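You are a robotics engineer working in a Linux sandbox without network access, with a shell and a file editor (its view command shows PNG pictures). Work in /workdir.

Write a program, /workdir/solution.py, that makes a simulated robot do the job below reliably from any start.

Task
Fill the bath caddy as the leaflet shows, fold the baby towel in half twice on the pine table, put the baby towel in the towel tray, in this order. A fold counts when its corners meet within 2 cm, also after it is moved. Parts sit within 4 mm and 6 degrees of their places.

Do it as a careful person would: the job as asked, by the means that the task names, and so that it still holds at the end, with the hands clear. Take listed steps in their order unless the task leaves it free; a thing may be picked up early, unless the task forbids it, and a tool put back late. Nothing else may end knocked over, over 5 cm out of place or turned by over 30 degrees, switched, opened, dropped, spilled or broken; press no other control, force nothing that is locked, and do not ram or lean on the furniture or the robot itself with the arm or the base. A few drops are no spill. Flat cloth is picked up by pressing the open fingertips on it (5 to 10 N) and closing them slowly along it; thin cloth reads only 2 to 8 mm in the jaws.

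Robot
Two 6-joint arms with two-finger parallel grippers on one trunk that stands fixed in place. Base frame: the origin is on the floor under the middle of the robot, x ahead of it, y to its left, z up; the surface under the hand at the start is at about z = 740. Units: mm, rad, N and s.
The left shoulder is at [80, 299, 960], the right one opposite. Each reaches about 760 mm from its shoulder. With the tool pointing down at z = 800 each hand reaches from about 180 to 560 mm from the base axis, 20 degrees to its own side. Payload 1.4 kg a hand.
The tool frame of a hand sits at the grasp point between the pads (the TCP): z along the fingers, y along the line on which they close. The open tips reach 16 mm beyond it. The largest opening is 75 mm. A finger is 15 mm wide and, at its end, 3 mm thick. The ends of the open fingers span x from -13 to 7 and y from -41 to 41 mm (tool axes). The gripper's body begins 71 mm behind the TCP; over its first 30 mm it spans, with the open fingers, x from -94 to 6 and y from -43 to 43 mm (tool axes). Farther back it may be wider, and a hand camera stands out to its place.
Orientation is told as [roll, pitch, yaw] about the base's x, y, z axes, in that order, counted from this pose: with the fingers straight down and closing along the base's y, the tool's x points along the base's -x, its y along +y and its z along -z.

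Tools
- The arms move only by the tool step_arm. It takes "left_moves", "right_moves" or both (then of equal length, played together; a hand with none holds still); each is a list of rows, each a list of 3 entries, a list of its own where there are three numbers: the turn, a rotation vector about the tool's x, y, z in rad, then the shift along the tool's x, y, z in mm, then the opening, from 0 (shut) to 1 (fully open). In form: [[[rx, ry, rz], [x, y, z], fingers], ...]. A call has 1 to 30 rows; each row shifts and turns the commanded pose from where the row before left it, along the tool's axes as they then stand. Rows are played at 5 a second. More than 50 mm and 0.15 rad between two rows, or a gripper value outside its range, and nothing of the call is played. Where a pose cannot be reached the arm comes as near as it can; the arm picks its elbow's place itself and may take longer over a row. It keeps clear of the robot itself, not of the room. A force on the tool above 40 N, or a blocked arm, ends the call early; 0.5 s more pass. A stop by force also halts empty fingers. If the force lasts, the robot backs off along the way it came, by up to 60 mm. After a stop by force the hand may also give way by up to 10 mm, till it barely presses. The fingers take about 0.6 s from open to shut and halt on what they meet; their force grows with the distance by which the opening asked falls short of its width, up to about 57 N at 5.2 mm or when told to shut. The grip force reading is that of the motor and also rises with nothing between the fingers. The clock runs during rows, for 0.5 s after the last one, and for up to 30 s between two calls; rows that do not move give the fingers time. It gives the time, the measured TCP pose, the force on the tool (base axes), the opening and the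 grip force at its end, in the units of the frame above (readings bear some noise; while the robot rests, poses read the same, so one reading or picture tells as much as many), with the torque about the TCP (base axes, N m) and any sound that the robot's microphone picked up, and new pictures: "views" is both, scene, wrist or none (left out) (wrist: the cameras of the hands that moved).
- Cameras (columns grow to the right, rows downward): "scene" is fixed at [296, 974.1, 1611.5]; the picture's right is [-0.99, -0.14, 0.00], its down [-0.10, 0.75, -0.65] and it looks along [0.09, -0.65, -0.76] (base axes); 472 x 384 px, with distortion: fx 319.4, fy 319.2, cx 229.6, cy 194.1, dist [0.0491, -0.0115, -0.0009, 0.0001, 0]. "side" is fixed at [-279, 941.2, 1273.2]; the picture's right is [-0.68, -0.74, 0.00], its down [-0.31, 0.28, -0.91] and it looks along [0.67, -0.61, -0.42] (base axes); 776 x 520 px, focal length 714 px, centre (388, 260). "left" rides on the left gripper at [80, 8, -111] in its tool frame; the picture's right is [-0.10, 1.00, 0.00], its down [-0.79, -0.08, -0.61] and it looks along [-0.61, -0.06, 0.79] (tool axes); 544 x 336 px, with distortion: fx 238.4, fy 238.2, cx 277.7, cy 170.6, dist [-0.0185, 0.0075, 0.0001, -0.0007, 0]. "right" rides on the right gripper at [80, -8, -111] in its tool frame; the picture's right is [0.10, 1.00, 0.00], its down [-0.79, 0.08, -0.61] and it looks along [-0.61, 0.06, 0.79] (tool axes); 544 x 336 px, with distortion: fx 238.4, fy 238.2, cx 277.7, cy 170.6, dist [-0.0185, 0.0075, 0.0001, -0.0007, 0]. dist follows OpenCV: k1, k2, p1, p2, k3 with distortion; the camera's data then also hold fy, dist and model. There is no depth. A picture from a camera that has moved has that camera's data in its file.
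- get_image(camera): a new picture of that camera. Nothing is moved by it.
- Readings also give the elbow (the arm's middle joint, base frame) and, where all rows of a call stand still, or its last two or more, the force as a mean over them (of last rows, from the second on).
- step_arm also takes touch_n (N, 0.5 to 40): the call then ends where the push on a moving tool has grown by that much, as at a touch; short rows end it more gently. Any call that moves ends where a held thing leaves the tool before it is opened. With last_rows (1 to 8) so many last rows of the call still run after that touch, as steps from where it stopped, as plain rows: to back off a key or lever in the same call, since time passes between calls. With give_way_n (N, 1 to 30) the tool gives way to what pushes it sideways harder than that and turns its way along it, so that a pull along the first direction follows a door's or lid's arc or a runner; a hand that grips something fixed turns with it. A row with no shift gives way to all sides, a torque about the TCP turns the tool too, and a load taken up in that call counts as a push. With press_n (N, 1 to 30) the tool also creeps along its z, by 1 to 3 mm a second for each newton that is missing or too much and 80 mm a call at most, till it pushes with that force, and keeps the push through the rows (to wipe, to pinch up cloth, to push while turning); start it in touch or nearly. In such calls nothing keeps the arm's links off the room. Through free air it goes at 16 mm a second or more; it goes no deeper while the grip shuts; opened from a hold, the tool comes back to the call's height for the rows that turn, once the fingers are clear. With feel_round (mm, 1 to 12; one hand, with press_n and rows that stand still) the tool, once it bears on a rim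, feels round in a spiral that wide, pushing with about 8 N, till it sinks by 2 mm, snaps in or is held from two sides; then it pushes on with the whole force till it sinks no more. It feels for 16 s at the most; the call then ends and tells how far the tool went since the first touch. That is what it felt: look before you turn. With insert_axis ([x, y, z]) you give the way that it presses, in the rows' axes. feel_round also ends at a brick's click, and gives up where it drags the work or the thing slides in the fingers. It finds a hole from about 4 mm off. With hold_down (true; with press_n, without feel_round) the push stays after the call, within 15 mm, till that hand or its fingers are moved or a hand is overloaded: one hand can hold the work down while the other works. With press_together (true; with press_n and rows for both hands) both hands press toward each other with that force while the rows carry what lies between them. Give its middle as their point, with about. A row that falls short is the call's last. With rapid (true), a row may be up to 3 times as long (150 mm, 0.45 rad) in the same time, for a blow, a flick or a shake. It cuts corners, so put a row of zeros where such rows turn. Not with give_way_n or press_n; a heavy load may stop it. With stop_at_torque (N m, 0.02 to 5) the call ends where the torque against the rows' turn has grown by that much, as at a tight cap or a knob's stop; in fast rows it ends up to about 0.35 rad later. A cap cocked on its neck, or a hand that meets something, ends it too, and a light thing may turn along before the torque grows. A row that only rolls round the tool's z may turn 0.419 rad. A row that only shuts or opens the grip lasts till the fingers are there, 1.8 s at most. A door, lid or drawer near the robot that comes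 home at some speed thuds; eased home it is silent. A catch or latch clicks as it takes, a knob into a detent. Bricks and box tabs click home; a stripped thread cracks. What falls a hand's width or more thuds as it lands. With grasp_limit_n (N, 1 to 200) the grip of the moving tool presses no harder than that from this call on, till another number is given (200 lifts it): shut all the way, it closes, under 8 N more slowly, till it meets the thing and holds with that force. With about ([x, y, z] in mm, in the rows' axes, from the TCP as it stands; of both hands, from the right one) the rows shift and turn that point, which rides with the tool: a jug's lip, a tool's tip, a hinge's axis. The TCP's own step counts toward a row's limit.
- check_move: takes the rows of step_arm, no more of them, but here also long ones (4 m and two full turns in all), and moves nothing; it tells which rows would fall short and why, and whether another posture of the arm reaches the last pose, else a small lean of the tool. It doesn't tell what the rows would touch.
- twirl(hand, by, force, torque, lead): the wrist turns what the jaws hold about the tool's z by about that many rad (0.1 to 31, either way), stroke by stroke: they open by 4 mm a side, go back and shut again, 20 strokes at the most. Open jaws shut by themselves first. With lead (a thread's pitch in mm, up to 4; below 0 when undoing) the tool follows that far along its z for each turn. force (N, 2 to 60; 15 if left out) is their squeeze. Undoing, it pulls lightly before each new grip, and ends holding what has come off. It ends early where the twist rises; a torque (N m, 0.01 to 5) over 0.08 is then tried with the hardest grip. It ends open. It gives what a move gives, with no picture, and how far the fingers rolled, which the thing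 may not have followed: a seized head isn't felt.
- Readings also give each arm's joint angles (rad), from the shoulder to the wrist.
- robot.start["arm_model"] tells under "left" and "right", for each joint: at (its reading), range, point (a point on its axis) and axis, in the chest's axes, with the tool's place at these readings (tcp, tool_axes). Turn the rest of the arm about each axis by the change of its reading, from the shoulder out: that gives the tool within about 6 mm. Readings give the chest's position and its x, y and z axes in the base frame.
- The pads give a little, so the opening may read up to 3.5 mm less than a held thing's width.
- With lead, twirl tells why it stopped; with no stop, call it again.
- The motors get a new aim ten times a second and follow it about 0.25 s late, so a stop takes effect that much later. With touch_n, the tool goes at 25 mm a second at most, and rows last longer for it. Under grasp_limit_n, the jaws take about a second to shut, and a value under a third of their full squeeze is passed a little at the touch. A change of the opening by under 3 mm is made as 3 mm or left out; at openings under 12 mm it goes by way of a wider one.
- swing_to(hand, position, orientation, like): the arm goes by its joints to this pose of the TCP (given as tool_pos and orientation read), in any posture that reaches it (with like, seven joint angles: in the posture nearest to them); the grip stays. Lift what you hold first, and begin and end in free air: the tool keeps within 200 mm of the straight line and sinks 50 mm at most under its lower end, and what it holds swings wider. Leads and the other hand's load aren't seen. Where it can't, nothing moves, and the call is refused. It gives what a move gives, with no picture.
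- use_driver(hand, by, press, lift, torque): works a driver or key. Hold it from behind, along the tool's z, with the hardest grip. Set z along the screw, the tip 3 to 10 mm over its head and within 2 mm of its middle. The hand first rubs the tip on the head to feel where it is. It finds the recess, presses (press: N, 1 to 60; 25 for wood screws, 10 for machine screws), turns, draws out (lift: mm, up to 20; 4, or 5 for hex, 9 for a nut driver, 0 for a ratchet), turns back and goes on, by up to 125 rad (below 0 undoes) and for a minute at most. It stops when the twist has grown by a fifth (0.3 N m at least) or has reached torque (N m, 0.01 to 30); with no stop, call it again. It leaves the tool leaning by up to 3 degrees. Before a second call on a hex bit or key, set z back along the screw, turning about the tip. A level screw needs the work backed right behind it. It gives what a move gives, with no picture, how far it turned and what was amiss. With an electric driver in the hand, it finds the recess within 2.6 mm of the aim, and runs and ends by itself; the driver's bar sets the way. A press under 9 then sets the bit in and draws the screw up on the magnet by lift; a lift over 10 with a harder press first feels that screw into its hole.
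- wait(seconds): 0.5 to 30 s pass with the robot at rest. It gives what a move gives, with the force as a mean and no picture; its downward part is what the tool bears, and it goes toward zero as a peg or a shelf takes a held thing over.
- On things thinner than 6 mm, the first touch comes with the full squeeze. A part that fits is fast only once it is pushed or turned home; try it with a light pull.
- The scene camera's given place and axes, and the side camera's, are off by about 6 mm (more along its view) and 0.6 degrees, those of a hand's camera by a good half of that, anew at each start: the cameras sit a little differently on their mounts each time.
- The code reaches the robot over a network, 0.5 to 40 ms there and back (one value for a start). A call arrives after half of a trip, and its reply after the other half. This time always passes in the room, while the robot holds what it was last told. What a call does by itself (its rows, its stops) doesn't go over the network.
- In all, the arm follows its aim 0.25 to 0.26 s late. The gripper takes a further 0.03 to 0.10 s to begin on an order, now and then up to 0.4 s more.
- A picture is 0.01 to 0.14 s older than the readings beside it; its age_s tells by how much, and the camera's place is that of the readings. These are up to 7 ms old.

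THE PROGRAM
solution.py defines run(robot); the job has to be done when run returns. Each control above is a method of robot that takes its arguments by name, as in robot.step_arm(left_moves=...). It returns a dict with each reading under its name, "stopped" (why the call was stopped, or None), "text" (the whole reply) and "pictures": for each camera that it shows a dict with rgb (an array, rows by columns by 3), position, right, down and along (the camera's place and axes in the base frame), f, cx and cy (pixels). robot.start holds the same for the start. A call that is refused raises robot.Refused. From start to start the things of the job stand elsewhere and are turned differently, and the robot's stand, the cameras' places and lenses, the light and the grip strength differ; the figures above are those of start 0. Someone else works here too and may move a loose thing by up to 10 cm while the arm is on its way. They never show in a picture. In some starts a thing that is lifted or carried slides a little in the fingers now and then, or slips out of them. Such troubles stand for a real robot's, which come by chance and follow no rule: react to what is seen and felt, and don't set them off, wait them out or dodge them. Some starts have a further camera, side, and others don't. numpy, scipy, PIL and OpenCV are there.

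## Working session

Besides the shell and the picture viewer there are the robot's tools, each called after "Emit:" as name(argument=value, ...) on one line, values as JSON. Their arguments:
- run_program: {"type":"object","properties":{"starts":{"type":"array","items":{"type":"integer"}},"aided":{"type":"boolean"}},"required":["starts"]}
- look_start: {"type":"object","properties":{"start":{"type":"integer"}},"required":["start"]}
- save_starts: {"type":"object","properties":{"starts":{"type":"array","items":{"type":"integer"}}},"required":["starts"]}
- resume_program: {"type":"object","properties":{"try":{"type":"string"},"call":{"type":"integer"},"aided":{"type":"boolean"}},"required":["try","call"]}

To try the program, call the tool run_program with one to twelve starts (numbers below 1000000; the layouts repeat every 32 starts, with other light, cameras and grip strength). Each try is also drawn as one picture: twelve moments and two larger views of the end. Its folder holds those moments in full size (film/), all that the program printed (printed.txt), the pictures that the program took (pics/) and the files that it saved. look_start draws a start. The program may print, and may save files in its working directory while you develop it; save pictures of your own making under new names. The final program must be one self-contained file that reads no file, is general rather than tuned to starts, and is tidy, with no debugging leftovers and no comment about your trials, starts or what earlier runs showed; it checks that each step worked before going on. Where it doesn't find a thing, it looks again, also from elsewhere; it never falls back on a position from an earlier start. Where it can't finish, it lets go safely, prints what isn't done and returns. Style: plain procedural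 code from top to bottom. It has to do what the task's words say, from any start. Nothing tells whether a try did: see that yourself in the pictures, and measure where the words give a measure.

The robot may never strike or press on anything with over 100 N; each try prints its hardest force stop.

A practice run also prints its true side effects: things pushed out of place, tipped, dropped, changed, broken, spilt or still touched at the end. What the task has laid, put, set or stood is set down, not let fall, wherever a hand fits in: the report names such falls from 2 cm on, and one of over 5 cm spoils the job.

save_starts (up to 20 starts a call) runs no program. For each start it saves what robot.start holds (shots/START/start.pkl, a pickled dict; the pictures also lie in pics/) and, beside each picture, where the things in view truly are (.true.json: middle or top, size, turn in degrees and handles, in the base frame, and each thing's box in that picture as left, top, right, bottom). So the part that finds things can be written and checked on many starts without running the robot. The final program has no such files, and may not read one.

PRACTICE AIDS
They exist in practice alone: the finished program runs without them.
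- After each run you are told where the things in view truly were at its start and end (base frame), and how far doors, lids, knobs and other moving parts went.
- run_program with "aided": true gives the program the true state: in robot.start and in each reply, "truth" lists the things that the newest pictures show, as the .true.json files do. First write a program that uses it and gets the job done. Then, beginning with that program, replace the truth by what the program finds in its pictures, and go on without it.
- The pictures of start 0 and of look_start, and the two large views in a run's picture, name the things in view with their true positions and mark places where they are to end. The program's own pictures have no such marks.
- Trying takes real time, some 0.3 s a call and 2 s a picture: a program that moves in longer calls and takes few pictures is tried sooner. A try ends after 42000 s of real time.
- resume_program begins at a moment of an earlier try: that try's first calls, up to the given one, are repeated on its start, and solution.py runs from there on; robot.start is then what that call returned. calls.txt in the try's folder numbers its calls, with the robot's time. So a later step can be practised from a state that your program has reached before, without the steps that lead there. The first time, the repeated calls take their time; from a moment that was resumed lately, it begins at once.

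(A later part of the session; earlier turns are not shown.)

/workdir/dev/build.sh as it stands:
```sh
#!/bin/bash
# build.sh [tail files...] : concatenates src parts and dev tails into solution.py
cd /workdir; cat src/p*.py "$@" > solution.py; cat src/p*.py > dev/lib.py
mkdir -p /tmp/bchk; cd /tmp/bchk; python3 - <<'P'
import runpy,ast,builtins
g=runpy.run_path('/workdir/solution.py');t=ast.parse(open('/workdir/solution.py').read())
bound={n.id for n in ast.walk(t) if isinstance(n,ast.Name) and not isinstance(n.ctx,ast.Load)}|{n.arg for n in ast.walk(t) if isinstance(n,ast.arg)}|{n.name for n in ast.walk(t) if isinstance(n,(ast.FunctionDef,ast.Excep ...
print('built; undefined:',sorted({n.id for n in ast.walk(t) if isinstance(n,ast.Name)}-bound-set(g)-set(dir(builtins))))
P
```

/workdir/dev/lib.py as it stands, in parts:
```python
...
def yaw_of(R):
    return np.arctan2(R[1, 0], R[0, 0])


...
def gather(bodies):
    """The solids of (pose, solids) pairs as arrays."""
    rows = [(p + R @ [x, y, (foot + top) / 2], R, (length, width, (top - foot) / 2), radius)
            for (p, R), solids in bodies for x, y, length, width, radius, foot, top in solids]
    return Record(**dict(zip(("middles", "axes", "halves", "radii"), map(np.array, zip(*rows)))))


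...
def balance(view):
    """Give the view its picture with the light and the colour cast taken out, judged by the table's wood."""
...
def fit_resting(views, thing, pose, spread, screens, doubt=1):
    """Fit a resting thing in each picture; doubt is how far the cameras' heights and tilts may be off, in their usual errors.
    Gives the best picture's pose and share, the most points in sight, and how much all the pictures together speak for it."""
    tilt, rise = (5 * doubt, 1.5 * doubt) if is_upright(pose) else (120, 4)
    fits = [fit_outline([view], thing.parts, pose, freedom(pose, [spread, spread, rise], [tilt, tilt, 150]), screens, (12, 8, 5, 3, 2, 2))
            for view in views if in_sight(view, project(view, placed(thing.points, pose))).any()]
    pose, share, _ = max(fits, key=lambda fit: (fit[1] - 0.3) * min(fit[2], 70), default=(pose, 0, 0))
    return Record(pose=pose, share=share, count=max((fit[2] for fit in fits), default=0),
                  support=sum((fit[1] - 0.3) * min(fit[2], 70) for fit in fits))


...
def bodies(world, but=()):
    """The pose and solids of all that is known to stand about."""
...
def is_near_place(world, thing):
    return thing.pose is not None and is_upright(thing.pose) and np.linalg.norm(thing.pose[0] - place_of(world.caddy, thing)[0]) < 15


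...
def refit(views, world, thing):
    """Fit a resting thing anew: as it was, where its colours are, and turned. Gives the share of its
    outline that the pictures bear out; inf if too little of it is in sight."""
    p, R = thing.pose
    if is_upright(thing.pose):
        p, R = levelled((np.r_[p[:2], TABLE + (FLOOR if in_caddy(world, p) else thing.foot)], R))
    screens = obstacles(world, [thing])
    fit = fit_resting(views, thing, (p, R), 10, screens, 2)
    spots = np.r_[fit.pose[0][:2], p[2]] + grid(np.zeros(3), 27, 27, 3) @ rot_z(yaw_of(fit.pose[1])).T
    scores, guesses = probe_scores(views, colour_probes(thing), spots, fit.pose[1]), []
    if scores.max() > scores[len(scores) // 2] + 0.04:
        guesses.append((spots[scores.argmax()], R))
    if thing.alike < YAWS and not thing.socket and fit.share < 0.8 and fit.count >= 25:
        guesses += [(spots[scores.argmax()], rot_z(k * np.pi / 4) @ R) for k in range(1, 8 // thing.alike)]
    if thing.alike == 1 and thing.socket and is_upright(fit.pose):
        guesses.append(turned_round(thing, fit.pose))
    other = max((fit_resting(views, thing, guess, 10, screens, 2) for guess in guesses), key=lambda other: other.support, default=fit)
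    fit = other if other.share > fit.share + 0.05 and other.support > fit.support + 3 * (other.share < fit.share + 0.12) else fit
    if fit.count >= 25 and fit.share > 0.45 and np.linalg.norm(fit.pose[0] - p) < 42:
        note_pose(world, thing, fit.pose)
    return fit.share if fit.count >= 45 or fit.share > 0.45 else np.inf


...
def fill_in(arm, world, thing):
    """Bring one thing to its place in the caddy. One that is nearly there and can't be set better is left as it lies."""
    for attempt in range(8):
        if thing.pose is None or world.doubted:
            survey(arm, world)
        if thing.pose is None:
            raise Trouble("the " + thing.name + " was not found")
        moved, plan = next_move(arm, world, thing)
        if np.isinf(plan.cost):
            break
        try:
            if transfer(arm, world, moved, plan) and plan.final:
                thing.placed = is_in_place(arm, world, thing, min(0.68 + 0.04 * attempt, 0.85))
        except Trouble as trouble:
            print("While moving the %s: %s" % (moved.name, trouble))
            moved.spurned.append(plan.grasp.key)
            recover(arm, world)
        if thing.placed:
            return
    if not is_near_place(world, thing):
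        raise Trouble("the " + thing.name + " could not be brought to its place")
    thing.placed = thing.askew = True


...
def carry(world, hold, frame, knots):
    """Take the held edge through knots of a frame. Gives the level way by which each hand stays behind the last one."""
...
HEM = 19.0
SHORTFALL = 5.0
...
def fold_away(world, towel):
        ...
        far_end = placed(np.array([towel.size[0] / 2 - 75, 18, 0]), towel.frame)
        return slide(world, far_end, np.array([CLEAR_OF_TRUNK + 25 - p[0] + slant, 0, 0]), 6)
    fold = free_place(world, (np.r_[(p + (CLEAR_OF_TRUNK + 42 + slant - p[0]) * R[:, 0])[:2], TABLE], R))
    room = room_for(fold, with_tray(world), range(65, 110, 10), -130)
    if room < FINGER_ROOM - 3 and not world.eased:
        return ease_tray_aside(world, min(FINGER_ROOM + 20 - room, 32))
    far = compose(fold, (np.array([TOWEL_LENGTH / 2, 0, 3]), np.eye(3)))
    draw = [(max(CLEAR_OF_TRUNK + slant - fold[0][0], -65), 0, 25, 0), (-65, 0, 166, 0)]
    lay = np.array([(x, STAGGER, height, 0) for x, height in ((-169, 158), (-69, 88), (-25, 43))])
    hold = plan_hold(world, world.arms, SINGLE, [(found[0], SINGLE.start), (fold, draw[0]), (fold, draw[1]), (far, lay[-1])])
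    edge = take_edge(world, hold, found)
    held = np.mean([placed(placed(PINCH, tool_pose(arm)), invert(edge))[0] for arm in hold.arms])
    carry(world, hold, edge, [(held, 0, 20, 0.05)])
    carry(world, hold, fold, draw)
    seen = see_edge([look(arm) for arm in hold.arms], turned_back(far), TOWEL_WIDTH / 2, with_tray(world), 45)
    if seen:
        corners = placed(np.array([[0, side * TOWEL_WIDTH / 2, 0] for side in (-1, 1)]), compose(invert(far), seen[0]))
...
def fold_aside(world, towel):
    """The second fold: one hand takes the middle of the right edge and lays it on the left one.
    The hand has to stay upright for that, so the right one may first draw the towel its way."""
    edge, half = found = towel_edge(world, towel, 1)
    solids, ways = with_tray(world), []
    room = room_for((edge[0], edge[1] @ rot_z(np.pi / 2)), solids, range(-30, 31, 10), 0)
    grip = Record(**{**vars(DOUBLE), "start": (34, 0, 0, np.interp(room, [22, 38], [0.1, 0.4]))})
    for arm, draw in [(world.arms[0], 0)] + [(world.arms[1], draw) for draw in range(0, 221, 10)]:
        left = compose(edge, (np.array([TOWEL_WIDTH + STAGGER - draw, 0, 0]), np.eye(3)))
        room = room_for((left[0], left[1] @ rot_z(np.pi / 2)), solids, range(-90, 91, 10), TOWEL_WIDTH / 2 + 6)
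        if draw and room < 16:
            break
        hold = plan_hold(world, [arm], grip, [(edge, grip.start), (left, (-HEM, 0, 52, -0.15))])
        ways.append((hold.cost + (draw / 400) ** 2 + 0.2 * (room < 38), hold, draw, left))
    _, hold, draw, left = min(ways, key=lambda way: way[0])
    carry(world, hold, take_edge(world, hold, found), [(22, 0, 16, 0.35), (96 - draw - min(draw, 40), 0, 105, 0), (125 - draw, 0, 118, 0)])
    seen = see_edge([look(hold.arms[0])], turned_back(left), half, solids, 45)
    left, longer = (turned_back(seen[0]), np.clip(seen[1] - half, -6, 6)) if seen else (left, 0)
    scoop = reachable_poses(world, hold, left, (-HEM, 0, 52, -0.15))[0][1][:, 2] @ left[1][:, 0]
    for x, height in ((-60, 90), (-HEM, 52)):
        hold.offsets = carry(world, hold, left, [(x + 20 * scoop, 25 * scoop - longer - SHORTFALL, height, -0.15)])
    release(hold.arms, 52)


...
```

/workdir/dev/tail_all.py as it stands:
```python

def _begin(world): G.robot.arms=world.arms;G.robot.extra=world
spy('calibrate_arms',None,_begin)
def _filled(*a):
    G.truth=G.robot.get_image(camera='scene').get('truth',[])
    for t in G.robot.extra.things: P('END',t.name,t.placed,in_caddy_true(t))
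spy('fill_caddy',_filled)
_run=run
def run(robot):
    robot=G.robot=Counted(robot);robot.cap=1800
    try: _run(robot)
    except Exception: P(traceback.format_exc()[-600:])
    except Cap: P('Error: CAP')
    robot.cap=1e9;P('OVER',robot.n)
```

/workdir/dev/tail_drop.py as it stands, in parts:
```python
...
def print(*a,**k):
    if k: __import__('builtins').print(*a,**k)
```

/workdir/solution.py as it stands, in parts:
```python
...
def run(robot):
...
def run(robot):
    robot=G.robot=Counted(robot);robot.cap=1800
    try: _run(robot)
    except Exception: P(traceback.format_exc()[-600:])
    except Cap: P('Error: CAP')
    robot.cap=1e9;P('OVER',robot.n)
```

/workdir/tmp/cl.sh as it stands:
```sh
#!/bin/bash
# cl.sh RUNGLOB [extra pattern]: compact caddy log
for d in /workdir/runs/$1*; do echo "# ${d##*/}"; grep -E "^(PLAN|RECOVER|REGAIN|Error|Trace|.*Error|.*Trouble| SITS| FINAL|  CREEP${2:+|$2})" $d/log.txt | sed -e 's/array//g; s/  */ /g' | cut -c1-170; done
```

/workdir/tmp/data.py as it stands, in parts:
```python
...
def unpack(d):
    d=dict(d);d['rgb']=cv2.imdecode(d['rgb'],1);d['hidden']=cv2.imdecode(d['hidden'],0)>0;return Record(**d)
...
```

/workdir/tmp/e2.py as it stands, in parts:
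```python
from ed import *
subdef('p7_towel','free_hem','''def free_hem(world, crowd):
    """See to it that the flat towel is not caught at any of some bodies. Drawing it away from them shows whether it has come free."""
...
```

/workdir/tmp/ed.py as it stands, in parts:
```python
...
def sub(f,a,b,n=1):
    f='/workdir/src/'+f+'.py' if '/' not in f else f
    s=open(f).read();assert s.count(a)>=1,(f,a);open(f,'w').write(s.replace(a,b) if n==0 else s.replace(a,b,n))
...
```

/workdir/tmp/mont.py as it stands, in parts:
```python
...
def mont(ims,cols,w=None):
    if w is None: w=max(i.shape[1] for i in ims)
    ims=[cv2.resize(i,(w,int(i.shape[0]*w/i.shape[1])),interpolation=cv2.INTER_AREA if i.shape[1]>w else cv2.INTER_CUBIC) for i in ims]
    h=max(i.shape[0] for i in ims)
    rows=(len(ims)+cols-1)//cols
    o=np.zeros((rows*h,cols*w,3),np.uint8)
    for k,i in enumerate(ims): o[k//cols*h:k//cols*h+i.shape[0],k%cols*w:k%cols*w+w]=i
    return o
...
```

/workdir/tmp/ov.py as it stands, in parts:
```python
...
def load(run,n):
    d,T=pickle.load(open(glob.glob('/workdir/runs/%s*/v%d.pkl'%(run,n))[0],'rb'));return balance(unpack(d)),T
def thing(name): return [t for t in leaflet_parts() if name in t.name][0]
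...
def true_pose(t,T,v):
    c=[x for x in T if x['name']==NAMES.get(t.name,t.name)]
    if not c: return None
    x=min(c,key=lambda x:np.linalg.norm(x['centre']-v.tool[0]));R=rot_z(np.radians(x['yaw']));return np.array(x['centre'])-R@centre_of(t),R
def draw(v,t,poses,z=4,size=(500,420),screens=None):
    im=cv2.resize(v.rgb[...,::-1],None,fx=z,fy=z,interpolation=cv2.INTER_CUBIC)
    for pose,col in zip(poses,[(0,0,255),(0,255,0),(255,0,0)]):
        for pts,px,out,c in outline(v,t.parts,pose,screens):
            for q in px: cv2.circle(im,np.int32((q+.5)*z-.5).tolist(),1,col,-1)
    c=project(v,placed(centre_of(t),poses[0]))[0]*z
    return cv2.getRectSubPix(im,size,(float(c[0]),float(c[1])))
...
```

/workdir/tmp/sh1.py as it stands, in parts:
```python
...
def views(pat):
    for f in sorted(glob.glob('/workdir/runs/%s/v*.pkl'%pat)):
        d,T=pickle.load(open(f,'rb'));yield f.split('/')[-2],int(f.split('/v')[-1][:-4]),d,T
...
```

```bash
cd /workdir/tmp && for r in 118 119 130 131 134 135 136; do d=$(ls -d ../runs/${r}_* | head -1); echo $r $(grep -h "^SHORTFALL\|^HEM\|^STAGGER" $d/solution.py) $(grep -h "longer - SHORT" $d/solution.py | cut -c50-140); done; cat > u4.py <<'EOF'
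import re,subprocess,numpy as np,sys
np.set_printoptions(precision=2,suppress=True,linewidth=200)
rows=[]
for r in sys.argv[1:]:
    T={l.split()[1]:l for l in subprocess.run(['python3','t3.py',r],capture_output=True,text=True).stdout.splitlines()}
    for l in subprocess.run(['python3','ts.py',r],capture_output=True,text=True).stdout.splitlines():
        parts=l.split('TROUBLE')[0].split('|');s=l.split()[0]
        if len(parts)<4 or s not in T or r+'_'+s in('131_161','131_193'): continue
        g=lambda s:sum([list(map(int,m.split())) for m in re.findall(r'\((-?\d+ -?\d+)\)',s)],[])
        t=T[s];sc=int(re.search(r'sc(\S+)',t)[1]);d=int(re.search(r' d(\d+)',t)[1]);w=float(re.search(r' w(\S+)',t)[1]);aside=float(t.split()[2])
        if sc>5 or ' l ' in t: continue
        rows.append([int(r),int(s),aside,sc,d,w]+g(parts[0])+g(t)[2:4]+g(parts[1])+g(parts[-1]))
X=np.array(rows,float);np.save('tw.npy',X)
names='run start aside sc d w Lx Ly Rx Ry gx gy t2x t2y t3x t3y t4x t4y e2x e2y e3x e3y e4x e4y'.split();c={n:X[:,i] for i,n in enumerate(names)}
new=(c['run']>=135)*1.
for tgt,y in (('t(3+4)/2x',(c['t3x']+c['t4x'])/2),('t4x',c['t4x']),('e4x-e2x',c['e4x']-c['e2x']),('t4y',c['t4y'])):
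    print(tgt,'std',y.std())
    for cov in (['sc'],['aside'],['d'],['w'],['Lx'],['Rx'],['Ry'],['gx'],['sc','aside','w','Lx','Rx','Ry']):
        A=np.c_[np.ones(len(y)),new,np.array([c[k] for k in cov]).T];yy=y+(0.25*c['sc']*new if 'x' in tgt else 0)
        b=np.linalg.lstsq(A,yy,rcond=None)[0];res=yy-A@b;se=np.sqrt(np.diag(np.linalg.inv(A.T@A)))*res.std()
        print('   ',cov,b[1:],'t',(b/se)[2:],'res %.2f'%res.std())
EOF
python u4.py 118 119 130 131 134 135 136
```

```text
118 STAGGER = 12.5 HEM = 22.5 SHORTFALL = 5.5 (x + 20 __pycache__ a.png b.png b1.py b2.py b3.py b4.py b5.py b6.py brv.pkl c.png c1.py c2.py ce.py cf.py cl.sh cm.py cp.py crop.sh cs.py d1.py d2.py data.py dl.py e1.py e10.py e11.py e12.py e2.py e3.py e4.py e5.py e6.py e7.py e8.py e9.py e_134.py e_135.py ed.py edit1.py edit2.py ev.py f1.pkl f1.py f2.py f3.py f3_0.pkl f3_1.pkl f4.py f5.py f6.py g1.py g2.py g3.py gp.py gv.py h1.py h2.py hg.py hl.py hv16.pkl hv18.pkl hv31.pkl hv34.pkl hv35.pkl hv38.pkl hv40.pkl hv43.pkl hv44.pkl hv52.pkl hv53.pkl hv60.pkl k0.py k1.py k2.py k3.py k_049_start34.pkl k_050_start10.pkl k_050_start11.pkl k_050_start12.pkl k_050_start23.pkl k_050_start35.pkl k_050_start6.pkl k_050_start8.pkl k_050_start9.pkl l1.py land.txt last.sh lg.sh ln.sh log.txt lw.sh lx.sh lz.sh mont.py o1.txt o2.txt ov.py ov2.py ov3.py picks.pkl prof.pkl r1.py r2.py seg.sh sh1.py sh2.py shapefit.py sl.pkl sl.py sl2.py sl3.py sn.py st.py st.sh st2.py sv.py sw.py t1.py t2.py t3.py t4.py t5.py t6.py t7.py t8.py t9.py tc.py tl.py truth.py ts.py tv.py u1.py u2.py u3.py u4.pkl u4.py u5.py u6.py ul.sh variant.txt vv.py vw.py w1.py w2.py w3.py x_diag.py x_fold1.py x_fold2.py x_nearfar.py y1.py y2.py z0.txt z1.py z1.txt z10.py z11.py z12.py z2.py z3.py z4.py z5.py z6.py z7.py z7a.txt z7b.py z7b.txt z7c.py z7s.py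 z8.py z9.py zs.py zv.py scoop, -longer - SHORTFALL, height, -0.15)])
119 STAGGER = 12.5 HEM = 21.5 SHORTFALL = 4.5 (x + 20 __pycache__ a.png b.png b1.py b2.py b3.py b4.py b5.py b6.py brv.pkl c.png c1.py c2.py ce.py cf.py cl.sh cm.py cp.py crop.sh cs.py d1.py d2.py data.py dl.py e1.py e10.py e11.py e12.py e2.py e3.py e4.py e5.py e6.py e7.py e8.py e9.py e_134.py e_135.py ed.py edit1.py edit2.py ev.py f1.pkl f1.py f2.py f3.py f3_0.pkl f3_1.pkl f4.py f5.py f6.py g1.py g2.py g3.py gp.py gv.py h1.py h2.py hg.py hl.py hv16.pkl hv18.pkl hv31.pkl hv34.pkl hv35.pkl hv38.pkl hv40.pkl hv43.pkl hv44.pkl hv52.pkl hv53.pkl hv60.pkl k0.py k1.py k2.py k3.py k_049_start34.pkl k_050_start10.pkl k_050_start11.pkl k_050_start12.pkl k_050_start23.pkl k_050_start35.pkl k_050_start6.pkl k_050_start8.pkl k_050_start9.pkl l1.py land.txt last.sh lg.sh ln.sh log.txt lw.sh lx.sh lz.sh mont.py o1.txt o2.txt ov.py ov2.py ov3.py picks.pkl prof.pkl r1.py r2.py seg.sh sh1.py sh2.py shapefit.py sl.pkl sl.py sl2.py sl3.py sn.py st.py st.sh st2.py sv.py sw.py t1.py t2.py t3.py t4.py t5.py t6.py t7.py t8.py t9.py tc.py tl.py truth.py ts.py tv.py u1.py u2.py u3.py u4.pkl u4.py u5.py u6.py ul.sh variant.txt vv.py vw.py w1.py w2.py w3.py x_diag.py x_fold1.py x_fold2.py x_nearfar.py y1.py y2.py z0.txt z1.py z1.txt z10.py z11.py z12.py z2.py z3.py z4.py z5.py z6.py z7.py z7a.txt z7b.py z7b.txt z7c.py z7s.py z8.py z9.py zs.py zv.py scoop, -longer - SHORTFALL, height, -0.15)])
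130 STAGGER = 12.5 HEM = 21.5 SHORTFALL = 4.5 (x + 20 __pycache__ a.png b.png b1.py b2.py b3.py b4.py b5.py b6.py brv.pkl c.png c1.py c2.py ce.py cf.py cl.sh cm.py cp.py crop.sh cs.py d1.py d2.py data.py dl.py e1.py e10.py e11.py e12.py e2.py e3.py e4.py e5.py e6.py e7.py e8.py e9.py e_134.py e_135.py ed.py edit1.py edit2.py ev.py f1.pkl f1.py f2.py f3.py f3_0.pkl f3_1.pkl f4.py f5.py f6.py g1.py g2.py g3.py gp.py gv.py h1.py h2.py hg.py hl.py hv16.pkl hv18.pkl hv31.pkl hv34.pkl hv35.pkl hv38.pkl hv40.pkl hv43.pkl hv44.pkl hv52.pkl hv53.pkl hv60.pkl k0.py k1.py k2.py k3.py k_049_start34.pkl k_050_start10.pkl k_050_start11.pkl k_050_start12.pkl k_050_start23.pkl k_050_start35.pkl k_050_start6.pkl k_050_start8.pkl k_050_start9.pkl l1.py land.txt last.sh lg.sh ln.sh log.txt lw.sh lx.sh lz.sh mont.py o1.txt o2.txt ov.py ov2.py ov3.py picks.pkl prof.pkl r1.py r2.py seg.sh sh1.py sh2.py shapefit.py sl.pkl sl.py sl2.py sl3.py sn.py st.py st.sh st2.py sv.py sw.py t1.py t2.py t3.py t4.py t5.py t6.py t7.py t8.py t9.py tc.py tl.py truth.py ts.py tv.py u1.py u2.py u3.py u4.pkl u4.py u5.py u6.py ul.sh variant.txt vv.py vw.py w1.py w2.py w3.py x_diag.py x_fold1.py x_fold2.py x_nearfar.py y1.py y2.py z0.txt z1.py z1.txt z10.py z11.py z12.py z2.py z3.py z4.py z5.py z6.py z7.py z7a.txt z7b.py z7b.txt z7c.py z7s.py z8.py z9.py zs.py zv.py scoop, -longer - SHORTFALL, height, -0.15)])
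131 STAGGER = 12.5 HEM = 21.5 SHORTFALL = 4.5 (x + 20 __pycache__ a.png b.png b1.py b2.py b3.py b4.py b5.py b6.py brv.pkl c.png c1.py c2.py ce.py cf.py cl.sh cm.py cp.py crop.sh cs.py d1.py d2.py data.py dl.py e1.py e10.py e11.py e12.py e2.py e3.py e4.py e5.py e6.py e7.py e8.py e9.py e_134.py e_135.py ed.py edit1.py edit2.py ev.py f1.pkl f1.py f2.py f3.py f3_0.pkl f3_1.pkl f4.py f5.py f6.py g1.py g2.py g3.py gp.py gv.py h1.py h2.py hg.py hl.py hv16.pkl hv18.pkl hv31.pkl hv34.pkl hv35.pkl hv38.pkl hv40.pkl hv43.pkl hv44.pkl hv52.pkl hv53.pkl hv60.pkl k0.py k1.py k2.py k3.py k_049_start34.pkl k_050_start10.pkl k_050_start11.pkl k_050_start12.pkl k_050_start23.pkl k_050_start35.pkl k_050_start6.pkl k_050_start8.pkl k_050_start9.pkl l1.py land.txt last.sh lg.sh ln.sh log.txt lw.sh lx.sh lz.sh mont.py o1.txt o2.txt ov.py ov2.py ov3.py picks.pkl prof.pkl r1.py r2.py seg.sh sh1.py sh2.py shapefit.py sl.pkl sl.py sl2.py sl3.py sn.py st.py st.sh st2.py sv.py sw.py t1.py t2.py t3.py t4.py t5.py t6.py t7.py t8.py t9.py tc.py tl.py truth.py ts.py tv.py u1.py u2.py u3.py u4.pkl u4.py u5.py u6.py ul.sh variant.txt vv.py vw.py w1.py w2.py w3.py x_diag.py x_fold1.py x_fold2.py x_nearfar.py y1.py y2.py z0.txt z1.py z1.txt z10.py z11.py z12.py z2.py z3.py z4.py z5.py z6.py z7.py z7a.txt z7b.py z7b.txt z7c.py z7s.py z8.py z9.py zs.py zv.py scoop, -longer - SHORTFALL, height, -0.15)])
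134 STAGGER = 11.0 HEM = 21.5 SHORTFALL = 4.0 (x + 20 __pycache__ a.png b.png b1.py b2.py b3.py b4.py b5.py b6.py brv.pkl c.png c1.py c2.py ce.py cf.py cl.sh cm.py cp.py crop.sh cs.py d1.py d2.py data.py dl.py e1.py e10.py e11.py e12.py e2.py e3.py e4.py e5.py e6.py e7.py e8.py e9.py e_134.py e_135.py ed.py edit1.py edit2.py ev.py f1.pkl f1.py f2.py f3.py f3_0.pkl f3_1.pkl f4.py f5.py f6.py g1.py g2.py g3.py gp.py gv.py h1.py h2.py hg.py hl.py hv16.pkl hv18.pkl hv31.pkl hv34.pkl hv35.pkl hv38.pkl hv40.pkl hv43.pkl hv44.pkl hv52.pkl hv53.pkl hv60.pkl k0.py k1.py k2.py k3.py k_049_start34.pkl k_050_start10.pkl k_050_start11.pkl k_050_start12.pkl k_050_start23.pkl k_050_start35.pkl k_050_start6.pkl k_050_start8.pkl k_050_start9.pkl l1.py land.txt last.sh lg.sh ln.sh log.txt lw.sh lx.sh lz.sh mont.py o1.txt o2.txt ov.py ov2.py ov3.py picks.pkl prof.pkl r1.py r2.py seg.sh sh1.py sh2.py shapefit.py sl.pkl sl.py sl2.py sl3.py sn.py st.py st.sh st2.py sv.py sw.py t1.py t2.py t3.py t4.py t5.py t6.py t7.py t8.py t9.py tc.py tl.py truth.py ts.py tv.py u1.py u2.py u3.py u4.pkl u4.py u5.py u6.py ul.sh variant.txt vv.py vw.py w1.py w2.py w3.py x_diag.py x_fold1.py x_fold2.py x_nearfar.py y1.py y2.py z0.txt z1.py z1.txt z10.py z11.py z12.py z2.py z3.py z4.py z5.py z6.py z7.py z7a.txt z7b.py z7b.txt z7c.py z7s.py z8.py z9.py zs.py zv.py scoop, -longer - SHORTFALL, height, -0.15)])
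135 STAGGER = 10.5 HEM = 19.0 SHORTFALL = 5.0 (x + 20 __pycache__ a.png b.png b1.py b2.py b3.py b4.py b5.py b6.py brv.pkl c.png c1.py c2.py ce.py cf.py cl.sh cm.py cp.py crop.sh cs.py d1.py d2.py data.py dl.py e1.py e10.py e11.py e12.py e2.py e3.py e4.py e5.py e6.py e7.py e8.py e9.py e_134.py e_135.py ed.py edit1.py edit2.py ev.py f1.pkl f1.py f2.py f3.py f3_0.pkl f3_1.pkl f4.py f5.py f6.py g1.py g2.py g3.py gp.py gv.py h1.py h2.py hg.py hl.py hv16.pkl hv18.pkl hv31.pkl hv34.pkl hv35.pkl hv38.pkl hv40.pkl hv43.pkl hv44.pkl hv52.pkl hv53.pkl hv60.pkl k0.py k1.py k2.py k3.py k_049_start34.pkl k_050_start10.pkl k_050_start11.pkl k_050_start12.pkl k_050_start23.pkl k_050_start35.pkl k_050_start6.pkl k_050_start8.pkl k_050_start9.pkl l1.py land.txt last.sh lg.sh ln.sh log.txt lw.sh lx.sh lz.sh mont.py o1.txt o2.txt ov.py ov2.py ov3.py picks.pkl prof.pkl r1.py r2.py seg.sh sh1.py sh2.py shapefit.py sl.pkl sl.py sl2.py sl3.py sn.py st.py st.sh st2.py sv.py sw.py t1.py t2.py t3.py t4.py t5.py t6.py t7.py t8.py t9.py tc.py tl.py truth.py ts.py tv.py u1.py u2.py u3.py u4.pkl u4.py u5.py u6.py ul.sh variant.txt vv.py vw.py w1.py w2.py w3.py x_diag.py x_fold1.py x_fold2.py x_nearfar.py y1.py y2.py z0.txt z1.py z1.txt z10.py z11.py z12.py z2.py z3.py z4.py z5.py z6.py z7.py z7a.txt z7b.py z7b.txt z7c.py z7s.py z8.py z9.py zs.py zv.py scoop, 25 __pycache__ a.png b.png b1.py b2.py b3.py b4.py b5.py b6.py brv.pkl c.png c1.py c2.py ce.py cf.py cl.sh cm.py cp.py crop.sh cs.py d1.py d2.py data.py dl.py e1.py e10.py e11.py e12.py e2.py e3.py e4.py e5.py e6.py e7.py e8.py e9.py e_134.py e_135.py ed.py edit1.py edit2.py ev.py f1.pkl f1.py f2.py f3.py f3_0.pkl f3_1.pkl f4.py f5.py f6.py g1.py g2.py g3.py gp.py gv.py h1.py h2.py hg.py hl.py hv16.pkl hv18.pkl hv31.pkl hv34.pkl hv35.pkl hv38.pkl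 hv40.pkl hv43.pkl hv44.pkl hv52.pkl hv53.pkl hv60.pkl k0.py k1.py k2.py k3.py k_049_start34.pkl k_050_start10.pkl k_050_start11.pkl k_050_start12.pkl k_050_start23.pkl k_050_start35.pkl k_050_start6.pkl k_050_start8.pkl k_050_start9.pkl l1.py land.txt last.sh lg.sh ln.sh log.txt lw.sh lx.sh lz.sh mont.py o1.txt o2.txt ov.py ov2.py ov3.py picks.pkl prof.pkl r1.py r2.py seg.sh sh1.py sh2.py shapefit.py sl.pkl sl.py sl2.py sl3.py sn.py st.py st.sh st2.py sv.py sw.py t1.py t2.py t3.py t4.py t5.py t6.py t7.py t8.py t9.py tc.py tl.py truth.py ts.py tv.py u1.py u2.py u3.py u4.pkl u4.py u5.py u6.py ul.sh variant.txt vv.py vw.py w1.py w2.py w3.py x_diag.py x_fold1.py x_fold2.py x_nearfar.py y1.py y2.py z0.txt z1.py z1.txt z10.py z11.py z12.py z2.py z3.py z4.py z5.py z6.py z7.py z7a.txt z7b.py z7b.txt z7c.py z7s.py z8.py z9.py zs.py zv.py scoop - longer - SHORTFALL, height, -0.15)])
136 STAGGER = 10.5 HEM = 19.0 SHORTFALL = 5.0 (x + 20 __pycache__ a.png b.png b1.py b2.py b3.py b4.py b5.py b6.py brv.pkl c.png c1.py c2.py ce.py cf.py cl.sh cm.py cp.py crop.sh cs.py d1.py d2.py data.py dl.py e1.py e10.py e11.py e12.py e2.py e3.py e4.py e5.py e6.py e7.py e8.py e9.py e_134.py e_135.py ed.py edit1.py edit2.py ev.py f1.pkl f1.py f2.py f3.py f3_0.pkl f3_1.pkl f4.py f5.py f6.py g1.py g2.py g3.py gp.py gv.py h1.py h2.py hg.py hl.py hv16.pkl hv18.pkl hv31.pkl hv34.pkl hv35.pkl hv38.pkl hv40.pkl hv43.pkl hv44.pkl hv52.pkl hv53.pkl hv60.pkl k0.py k1.py k2.py k3.py k_049_start34.pkl k_050_start10.pkl k_050_start11.pkl k_050_start12.pkl k_050_start23.pkl k_050_start35.pkl k_050_start6.pkl k_050_start8.pkl k_050_start9.pkl l1.py land.txt last.sh lg.sh ln.sh log.txt lw.sh lx.sh lz.sh mont.py o1.txt o2.txt ov.py ov2.py ov3.py picks.pkl prof.pkl r1.py r2.py seg.sh sh1.py sh2.py shapefit.py sl.pkl sl.py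 sl2.py sl3.py sn.py st.py st.sh st2.py sv.py sw.py t1.py t2.py t3.py t4.py t5.py t6.py t7.py t8.py t9.py tc.py tl.py truth.py ts.py tv.py u1.py u2.py u3.py u4.pkl u4.py u5.py u6.py ul.sh variant.txt vv.py vw.py w1.py w2.py w3.py x_diag.py x_fold1.py x_fold2.py x_nearfar.py y1.py y2.py z0.txt z1.py z1.txt z10.py z11.py z12.py z2.py z3.py z4.py z5.py z6.py z7.py z7a.txt z7b.py z7b.txt z7c.py z7s.py z8.py z9.py zs.py zv.py scoop, 25 __pycache__ a.png b.png b1.py b2.py b3.py b4.py b5.py b6.py brv.pkl c.png c1.py c2.py ce.py cf.py cl.sh cm.py cp.py crop.sh cs.py d1.py d2.py data.py dl.py e1.py e10.py e11.py e12.py e2.py e3.py e4.py e5.py e6.py e7.py e8.py e9.py e_134.py e_135.py ed.py edit1.py edit2.py ev.py f1.pkl f1.py f2.py f3.py f3_0.pkl f3_1.pkl f4.py f5.py f6.py g1.py g2.py g3.py gp.py gv.py h1.py h2.py hg.py hl.py hv16.pkl hv18.pkl hv31.pkl hv34.pkl hv35.pkl hv38.pkl hv40.pkl hv43.pkl hv44.pkl hv52.pkl hv53.pkl hv60.pkl k0.py k1.py k2.py k3.py k_049_start34.pkl k_050_start10.pkl k_050_start11.pkl k_050_start12.pkl k_050_start23.pkl k_050_start35.pkl k_050_start6.pkl k_050_start8.pkl k_050_start9.pkl l1.py land.txt last.sh lg.sh ln.sh log.txt lw.sh lx.sh lz.sh mont.py o1.txt o2.txt ov.py ov2.py ov3.py picks.pkl prof.pkl r1.py r2.py seg.sh sh1.py sh2.py shapefit.py sl.pkl sl.py sl2.py sl3.py sn.py st.py st.sh st2.py sv.py sw.py t1.py t2.py t3.py t4.py t5.py t6.py t7.py t8.py t9.py tc.py tl.py truth.py ts.py tv.py u1.py u2.py u3.py u4.pkl u4.py u5.py u6.py ul.sh variant.txt vv.py vw.py w1.py w2.py w3.py x_diag.py x_fold1.py x_fold2.py x_nearfar.py y1.py y2.py z0.txt z1.py z1.txt z10.py z11.py z12.py z2.py z3.py z4.py z5.py z6.py z7.py z7a.txt z7b.py z7b.txt z7c.py z7s.py z8.py z9.py zs.py zv.py scoop - longer - SHORTFALL, height, -0.15)])
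t(3+4)/2x std 4.868887286036138
    ['sc'] [3.   0.11] t [1.02] res 4.11
    ['aside'] [ 2.3  35.54] t [1.62] res 4.06
    ['d'] [ 2.75 -0.01] t [-0.66] res 4.14
    ['w'] [ 2.84 -0.9 ] t [-1.03] res 4.11
    ['Lx'] [2.19 0.4 ] t [2.37] res 3.96
    ['Rx'] [ 2.38 -0.1 ] t [-0.77] res 4.13
    ['Ry'] [2.67 0.01] t [0.04] res 4.15
    ['gx'] [ 2.18 -0.15] t [-1.16] res 4.10
    ['sc', 'aside', 'w', 'Lx', 'Rx', 'Ry'] [ 2.16  0.16 42.39 -0.55  0.6  -0.38  0.26] t [ 1.43  1.77 -0.69  3.11 -2.18  1.48] res 3.56
t4x std 5.80418121223616
    ['sc'] [3.5  0.02] t [0.13] res 4.99
    ['aside'] [ 2.84 61.72] t [2.4] res 4.76
    ['d'] [ 3.55 -0.01] t [-0.56] res 4.98
    ['w'] [ 3.58 -0.61] t [-0.58] res 4.98
    ['Lx'] [3.33 0.1 ] t [0.48] res 4.98
    ['Rx'] [ 1.95 -0.58] t [-4.08] res 4.39
    ['Ry'] [ 2.43 -0.29] t [-1.65] res 4.88
    ['gx'] [ 1.46 -0.63] t [-4.83] res 4.20
    ['sc', 'aside', 'w', 'Lx', 'Rx', 'Ry'] [ 1.62  0.15 54.19 -0.22  0.5  -0.79  0.21] t [ 1.21  2.05 -0.25  2.34 -4.14  1.08] res 3.94
e4x-e2x std 5.67938933508279
    ['sc'] [2.52 0.1 ] t [0.75] res 5.13
    ['aside'] [ 1.89 31.19] t [1.13] res 5.09
    ['d'] [2.11 0.01] t [0.44] res 5.14
    ['w'] [ 2.29 -0.44] t [-0.41] res 5.14
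    ['Lx'] [ 2.7  -0.45] t [-2.09] res 4.96
    ['Rx'] [ 0.72 -0.58] t [-3.85] res 4.59
    ['Ry'] [ 0.89 -0.37] t [-2.07] res 4.97
    ['gx'] [ 0.46 -0.55] t [-3.86] res 4.59
    ['sc', 'aside', 'w', 'Lx', 'Rx', 'Ry'] [ 1.51  0.32 55.14 -0.25 -0.42 -0.3  -0.27] t [ 2.29  1.9  -0.26 -1.81 -1.42 -1.27] res 4.32
t4y std 4.388420365297134
    ['sc'] [-1.09  0.08] t [0.73] res 4.32
    ['aside'] [-1.27 -8.28] t [-0.35] res 4.34
    ['d'] [-1.44  0.01] t [0.55] res 4.33
    ['w'] [-1.07 -1.3 ] t [-1.44] res 4.26
    ['Lx'] [-1.03 -0.28] t [-1.54] res 4.25
    ['Rx'] [-0.27  0.42] t [3.27] res 3.98
    ['Ry'] [0.51 0.53] t [3.8] res 3.88
    ['gx'] [0.1  0.46] t [3.84] res 3.87
    ['sc', 'aside', 'w', 'Lx', 'Rx', 'Ry'] [ 1.5   0.14 26.02 -0.82 -0.58  0.57  0.1 ] t [ 1.3   1.12 -1.06 -3.1   3.38  0.56] res 3.47
```

```bash
cd /workdir/tmp && cat > e1.py <<'EOF'
from ed import *
sub('p7_towel','''    for x, height in ((-60, 90), (-HEM, 52)):
        hold.offsets = carry(world, hold, left, [(x + 20 * scoop, 25 * scoop - longer - SHORTFALL, height, -0.15)])''',
'''    outward = longer + SHORTFALL - 15 * scoop - 40 * hold.asides[0]
    for x, height in ((-60, 90), (-HEM, 52)):
        hold.offsets = carry(world, hold, left, [(x + 20 * scoop, -outward, height, -0.15)])''')
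sub('p7_towel','SHORTFALL = 5.0','SHORTFALL = 4.0')
sub('p7_towel','(-69, 88), (-25, 43)','(-68, 88), (-23.5, 43)')
EOF
python e1.py; cd ..; dev/build.sh dev/common.py dev/spy.py dev/spyt.py dev/tail_all.py; cd tmp; cat > f1.py <<'EOF'
from ov import *
import lib
d='/workdir/runs/136_start316'
ns=[k for k in sorted(int(f.split('/v')[-1][:-4]) for f in glob.glob(d+'/v*.pkl')) if k<=92][-10:];print(ns)
ns=ns[-4:] if len(sys.argv)<2 else ns
V=[pickle.load(open(d+'/v%d.pkl'%n,'rb')) for n in ns];views=[balance(unpack(v)) for v,T in V];print([v.tool[0].round() for v in views])
st=sorted(glob.glob(d+'/state*.pkl'),key=lambda f:int(f.split('state')[1][:-4]))
w=pickle.load(open(st[0],'rb'))[1]
t=w.things[9];bad=t.pose;t.pose=None;w.stands.pop('hairbrush')
TT=sum([T for v,T in V],[]);p=true_pose(t,TT,views[0]);print('true',p[0],yaw_of(p[1]))
ims=[]
for pose in (p,bad):
    for v in views:
        g=fit_resting([v],t,pose,10,gather(bodies(w)+[(pose,[t.stand])]));print('    ',g.pose[0].round(),round(g.share,2),g.count,round(g.support,1))
        if g.count: ims.append(draw(v,t,[pose,g.pose],3,(300,300)))
    print()
cv2.imwrite('a.png',mont(ims[:8],4))
EOF
python f1.py all
```

```text
built; undefined: ['RESUME']
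[55, 59, 63, 67, 71, 75, 79, 83, 87, 91]
[array([261., 330., 991.]), array([270., 620., 990.]), array([ 434.,  596., 1001.]), array([431., 327., 997.]), array([401., 120., 989.]), array([229., 169., 999.]), array([331., 479., 990.]), array([371., 740., 989.]), array([539., 452., 991.]), array([451., 380., 958.])]
true [272.38 202.93 744.96] -1.361356816555577
     [270. 204. 745.] 0.79 55 26.9
     [272. 203. 745.] 0 0 0
     [272. 203. 745.] 0 0 0
     [272. 203. 745.] 0 0 0
     [272. 203. 745.] 0 0 0
     [271. 204. 745.] 0.79 40 19.7
     [272. 203. 745.] 0 0 0
     [272. 203. 745.] 0 0 0
     [272. 203. 745.] 0 0 0
     [272. 201. 745.] 0.69 77 27.1

     [826. 669. 745.] 0.15 16 -2.4
     [822. 674. 745.] 0.0 0 0.0
     [814. 684. 745.] 0.28 36 -0.7
     [824. 675. 745.] 0.33 30 0.9
     [822. 674. 745.] 0 0 0
     [822. 674. 745.] 0 0 0
     [825. 665. 745.] 0.15 43 -6.3
     [822. 676. 745.] 0.08 49 -10.6
     [822. 674. 745.] 0.0 0 0.0
     [822. 674. 745.] 0 0 0
```

View /workdir/tmp/a.png

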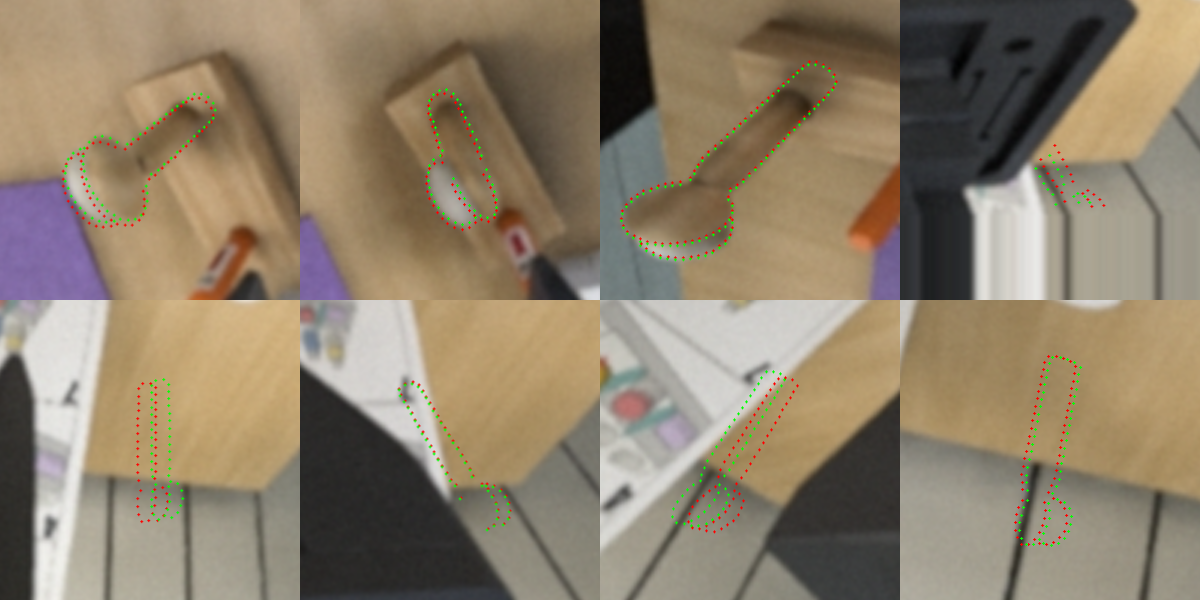

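```bash
cd /workdir/tmp && cat > e1.py <<'EOF'
from ed import *
sub('p4_things','''    Gives the best picture's pose and share, the most points in sight, and how much all the pictures together speak for it."""''',
'''    Gives the best picture's pose and share, the most points in sight, and the mean share and the support of all pictures together."""''')
sub('p4_things','''    return Record(pose=pose, share=share, count=max((fit[2] for fit in fits), default=0),
                  support=sum((fit[1] - 0.3) * min(fit[2], 70) for fit in fits))''',
'''    support = sum((fit[1] - 0.3) * min(fit[2], 70) for fit in fits)
    return Record(pose=pose, share=share, count=max((fit[2] for fit in fits), default=0), support=support,
                  mean=0.3 + support / max(sum(min(fit[2], 70) for fit in fits), 1))''')
sub('p6_caddy','''    return fit.share if fit.count >= 45 or fit.share > 0.45 else np.inf''','''    return fit.mean if fit.count >= 45 or fit.share > 0.45 else np.inf''')
sub('p6_caddy','''    """Bring one thing to its place in the caddy. One that is nearly there and can't be set better is left as it lies."""
    for attempt in range(8):''','''    """Bring one thing to its place in the caddy. One that is nearly there and can't be set better is left as it lies;
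    another that can't be gripped may have been seen wrongly, and is looked for anew."""
    doubts = 0
    for attempt in range(9):''')
sub('p6_caddy','''        if np.isinf(plan.cost):
            break
''','''        if np.isinf(plan.cost):
            if doubts == 2 or is_near_place(world, thing):
                break
            thing.pose, doubts = None, doubts + 1
            continue
''')
EOF
python e1.py; cd ..; dev/build.sh dev/common.py dev/spy.py dev/spyt.py dev/tail_all.py; cd tmp; ./cl.sh 136_start339 | grep -v FINAL | tail -32 | cut -c1-150; ./cl.sh 136_start351 | grep -B1 -A2 RECOVER | cut -c1-170
```

```text
built; undefined: ['RESUME']
# 136_start339
REGAIN 29 left None [ 6. 16.5 -24.3 25.4 -15.9 22.4]
PLAN 97 first divider final c6 (0, 18) l0.2 [439. 571.9 746. ]
 SITS 145 first divider True s0.88 n69 (([ 0.3, -0.5, -0.1]), 180, 't1') TRUE off [0. 0. 0.] yaw 0 tilt 1
PLAN 145 second divider final c3 (0, 18) l0.2 [428.1 518.1 746.8]
 SITS 190 second divider True s0.90 n71 (([-0.4, -0.7, -0.2]), 180, 't0') TRUE off [-0. -1. 0.] yaw 0 tilt 0
PLAN 190 soap [430. 670. 740.] c15 (2, 6) l0.7 [536.9 634.3 740.9]
PLAN 219 soap final c5 (0, 0) l0.5 [431. 669.7 742.7]
PLAN 277 cream jar final c1 (0, 2) l0.4 [348.7 454.3 741. ]
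PLAN 331 duck final c10 (0, 12) l0.5 [555.5 541.9 740.5]
PLAN 390 bath foam bottle final c3 (1, 0) l0.9 [676.7 443.3 742. ]
REGAIN 481 left None [ -8.9 48.4 -83.1 40.4 17.4 17.2]
RECOVER 544 bath foam bottle it did not go into its place [657.2 443. 812.4] [([676.0, 445.0, 804.0], 6, -100.0)]
PLAN 567 bath foam bottle final c11 (0, 1) l0.8 [671.4 448.1 740.1]
 SITS 613 bath foam bottle True s0.48 n110 (([-0.4, -0.8, 0.6]), 91, 't0') TRUE off [-0. 0.3 -0.5] yaw 0 tilt 0
PLAN 613 shampoo bottle final c5 (0, 0) l1.0 [678.1 540.9 746.1]
REGAIN 631 left stopped in row 6 (left hand): the held thing left the tool; the commanded pose is now the measured one [ 1.9 -45.7 -23.9 13. 12.2 15.8
REGAIN 632 right stopped in row 6 (left hand): the held thing left the tool; the commanded pose is now the measured one [-10.4 15.6 -23.5 -15.3 -15.4 
REGAIN 648 left None [ 6.3 -49.5 44.7 -42.5 17. 20.2]
RECOVER 649 shampoo bottle stopped in row 6 (left hand): the held thing left the tool; the commanded pose is now the [624. 547.1 910.2] [([690.0, 542.
PLAN 669 shampoo bottle [355. 430. 740.] c19 (1, 0) l1.1 [687.4 542.8 742.2]
PLAN 704 shampoo bottle final c6 (0, 23) l0.7 [355.1 429.3 739.5]
 SITS 753 shampoo bottle True s0.74 n97 (([-0.6, 1.9, 0.4]), 147, 't0') TRUE off [0.1 1.4 0. ] yaw 0 tilt 0
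PLAN 753 body milk bottle final c2 (0, 3) l0.7 [314.9 607.1 741.5]
 SITS 815 body milk bottle True s0.74 n86 (([0.7, 0.3, 0.6]), 88, 't1') TRUE off [0.1 0.5 0. ] yaw 0 tilt 0
PLAN 815 massage oil bottle final c2 (0, 2) l0.7 [397.7 334.4 740.7]
 SITS 887 massage oil bottle True s0.78 n79 (([0.6, 0.2, 0.3]), 90, 't0') TRUE off [0.2 0.5 0. ] yaw 0 tilt 0
PLAN 887 hairbrush final c0 (0, 6) l0.4 [348. 256.2 746.6]
 SITS 938 hairbrush True s0.90 n79 (([0.8, 1.2, 0.6]), 0, 't0') TRUE off [ 0.3 -0.3 -0. ] yaw 1 tilt 0
PLAN 938 thermometer final c2 (0, 23) l0.5 [405.7 233.3 744.9]
 SITS 1016 thermometer True s0.66 n38 (([1. , 0.5, 0.2]), 105, 't0') TRUE off [1.1 0.9 0. ] yaw 0 tilt 0
PLAN 310 soap final c9 (1, 12) l0.2 [488.5 506. 747.1]
RECOVER 322 soap the hand did not get to its goal [489. 502.9 784.6] [([483.0, 505.0, 759.0], 5, -92.0)]
PLAN 342 soap final c5 (0, 12) l0.1 [478. 505.5 745.7]
 FINAL 375 soap True s0.76 n148 (([-0.6, 0.9, 1.2]), 3, 't0') TRUE off [0. 1. 0.5] yaw 0 tilt 0
--
PLAN 481 bath foam bottle final c9 (1, 23) l1.2 [727.8 521.2 741.9]
RECOVER 493 bath foam bottle a pose is out of reach [700.3 532.3 814.9] [([723.0, 521.0, 802.0], 0, 11.0)]
PLAN 513 bath foam bottle final c22 (0, 2) l1.0 [728. 521.9 741.9]
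 SITS 575 bath foam bottle True s0.73 n114 (([ 0.1, -2.8, 0.7]), 86, 't0') TRUE off [-1. -1. -0.5] yaw 0 tilt 0
```

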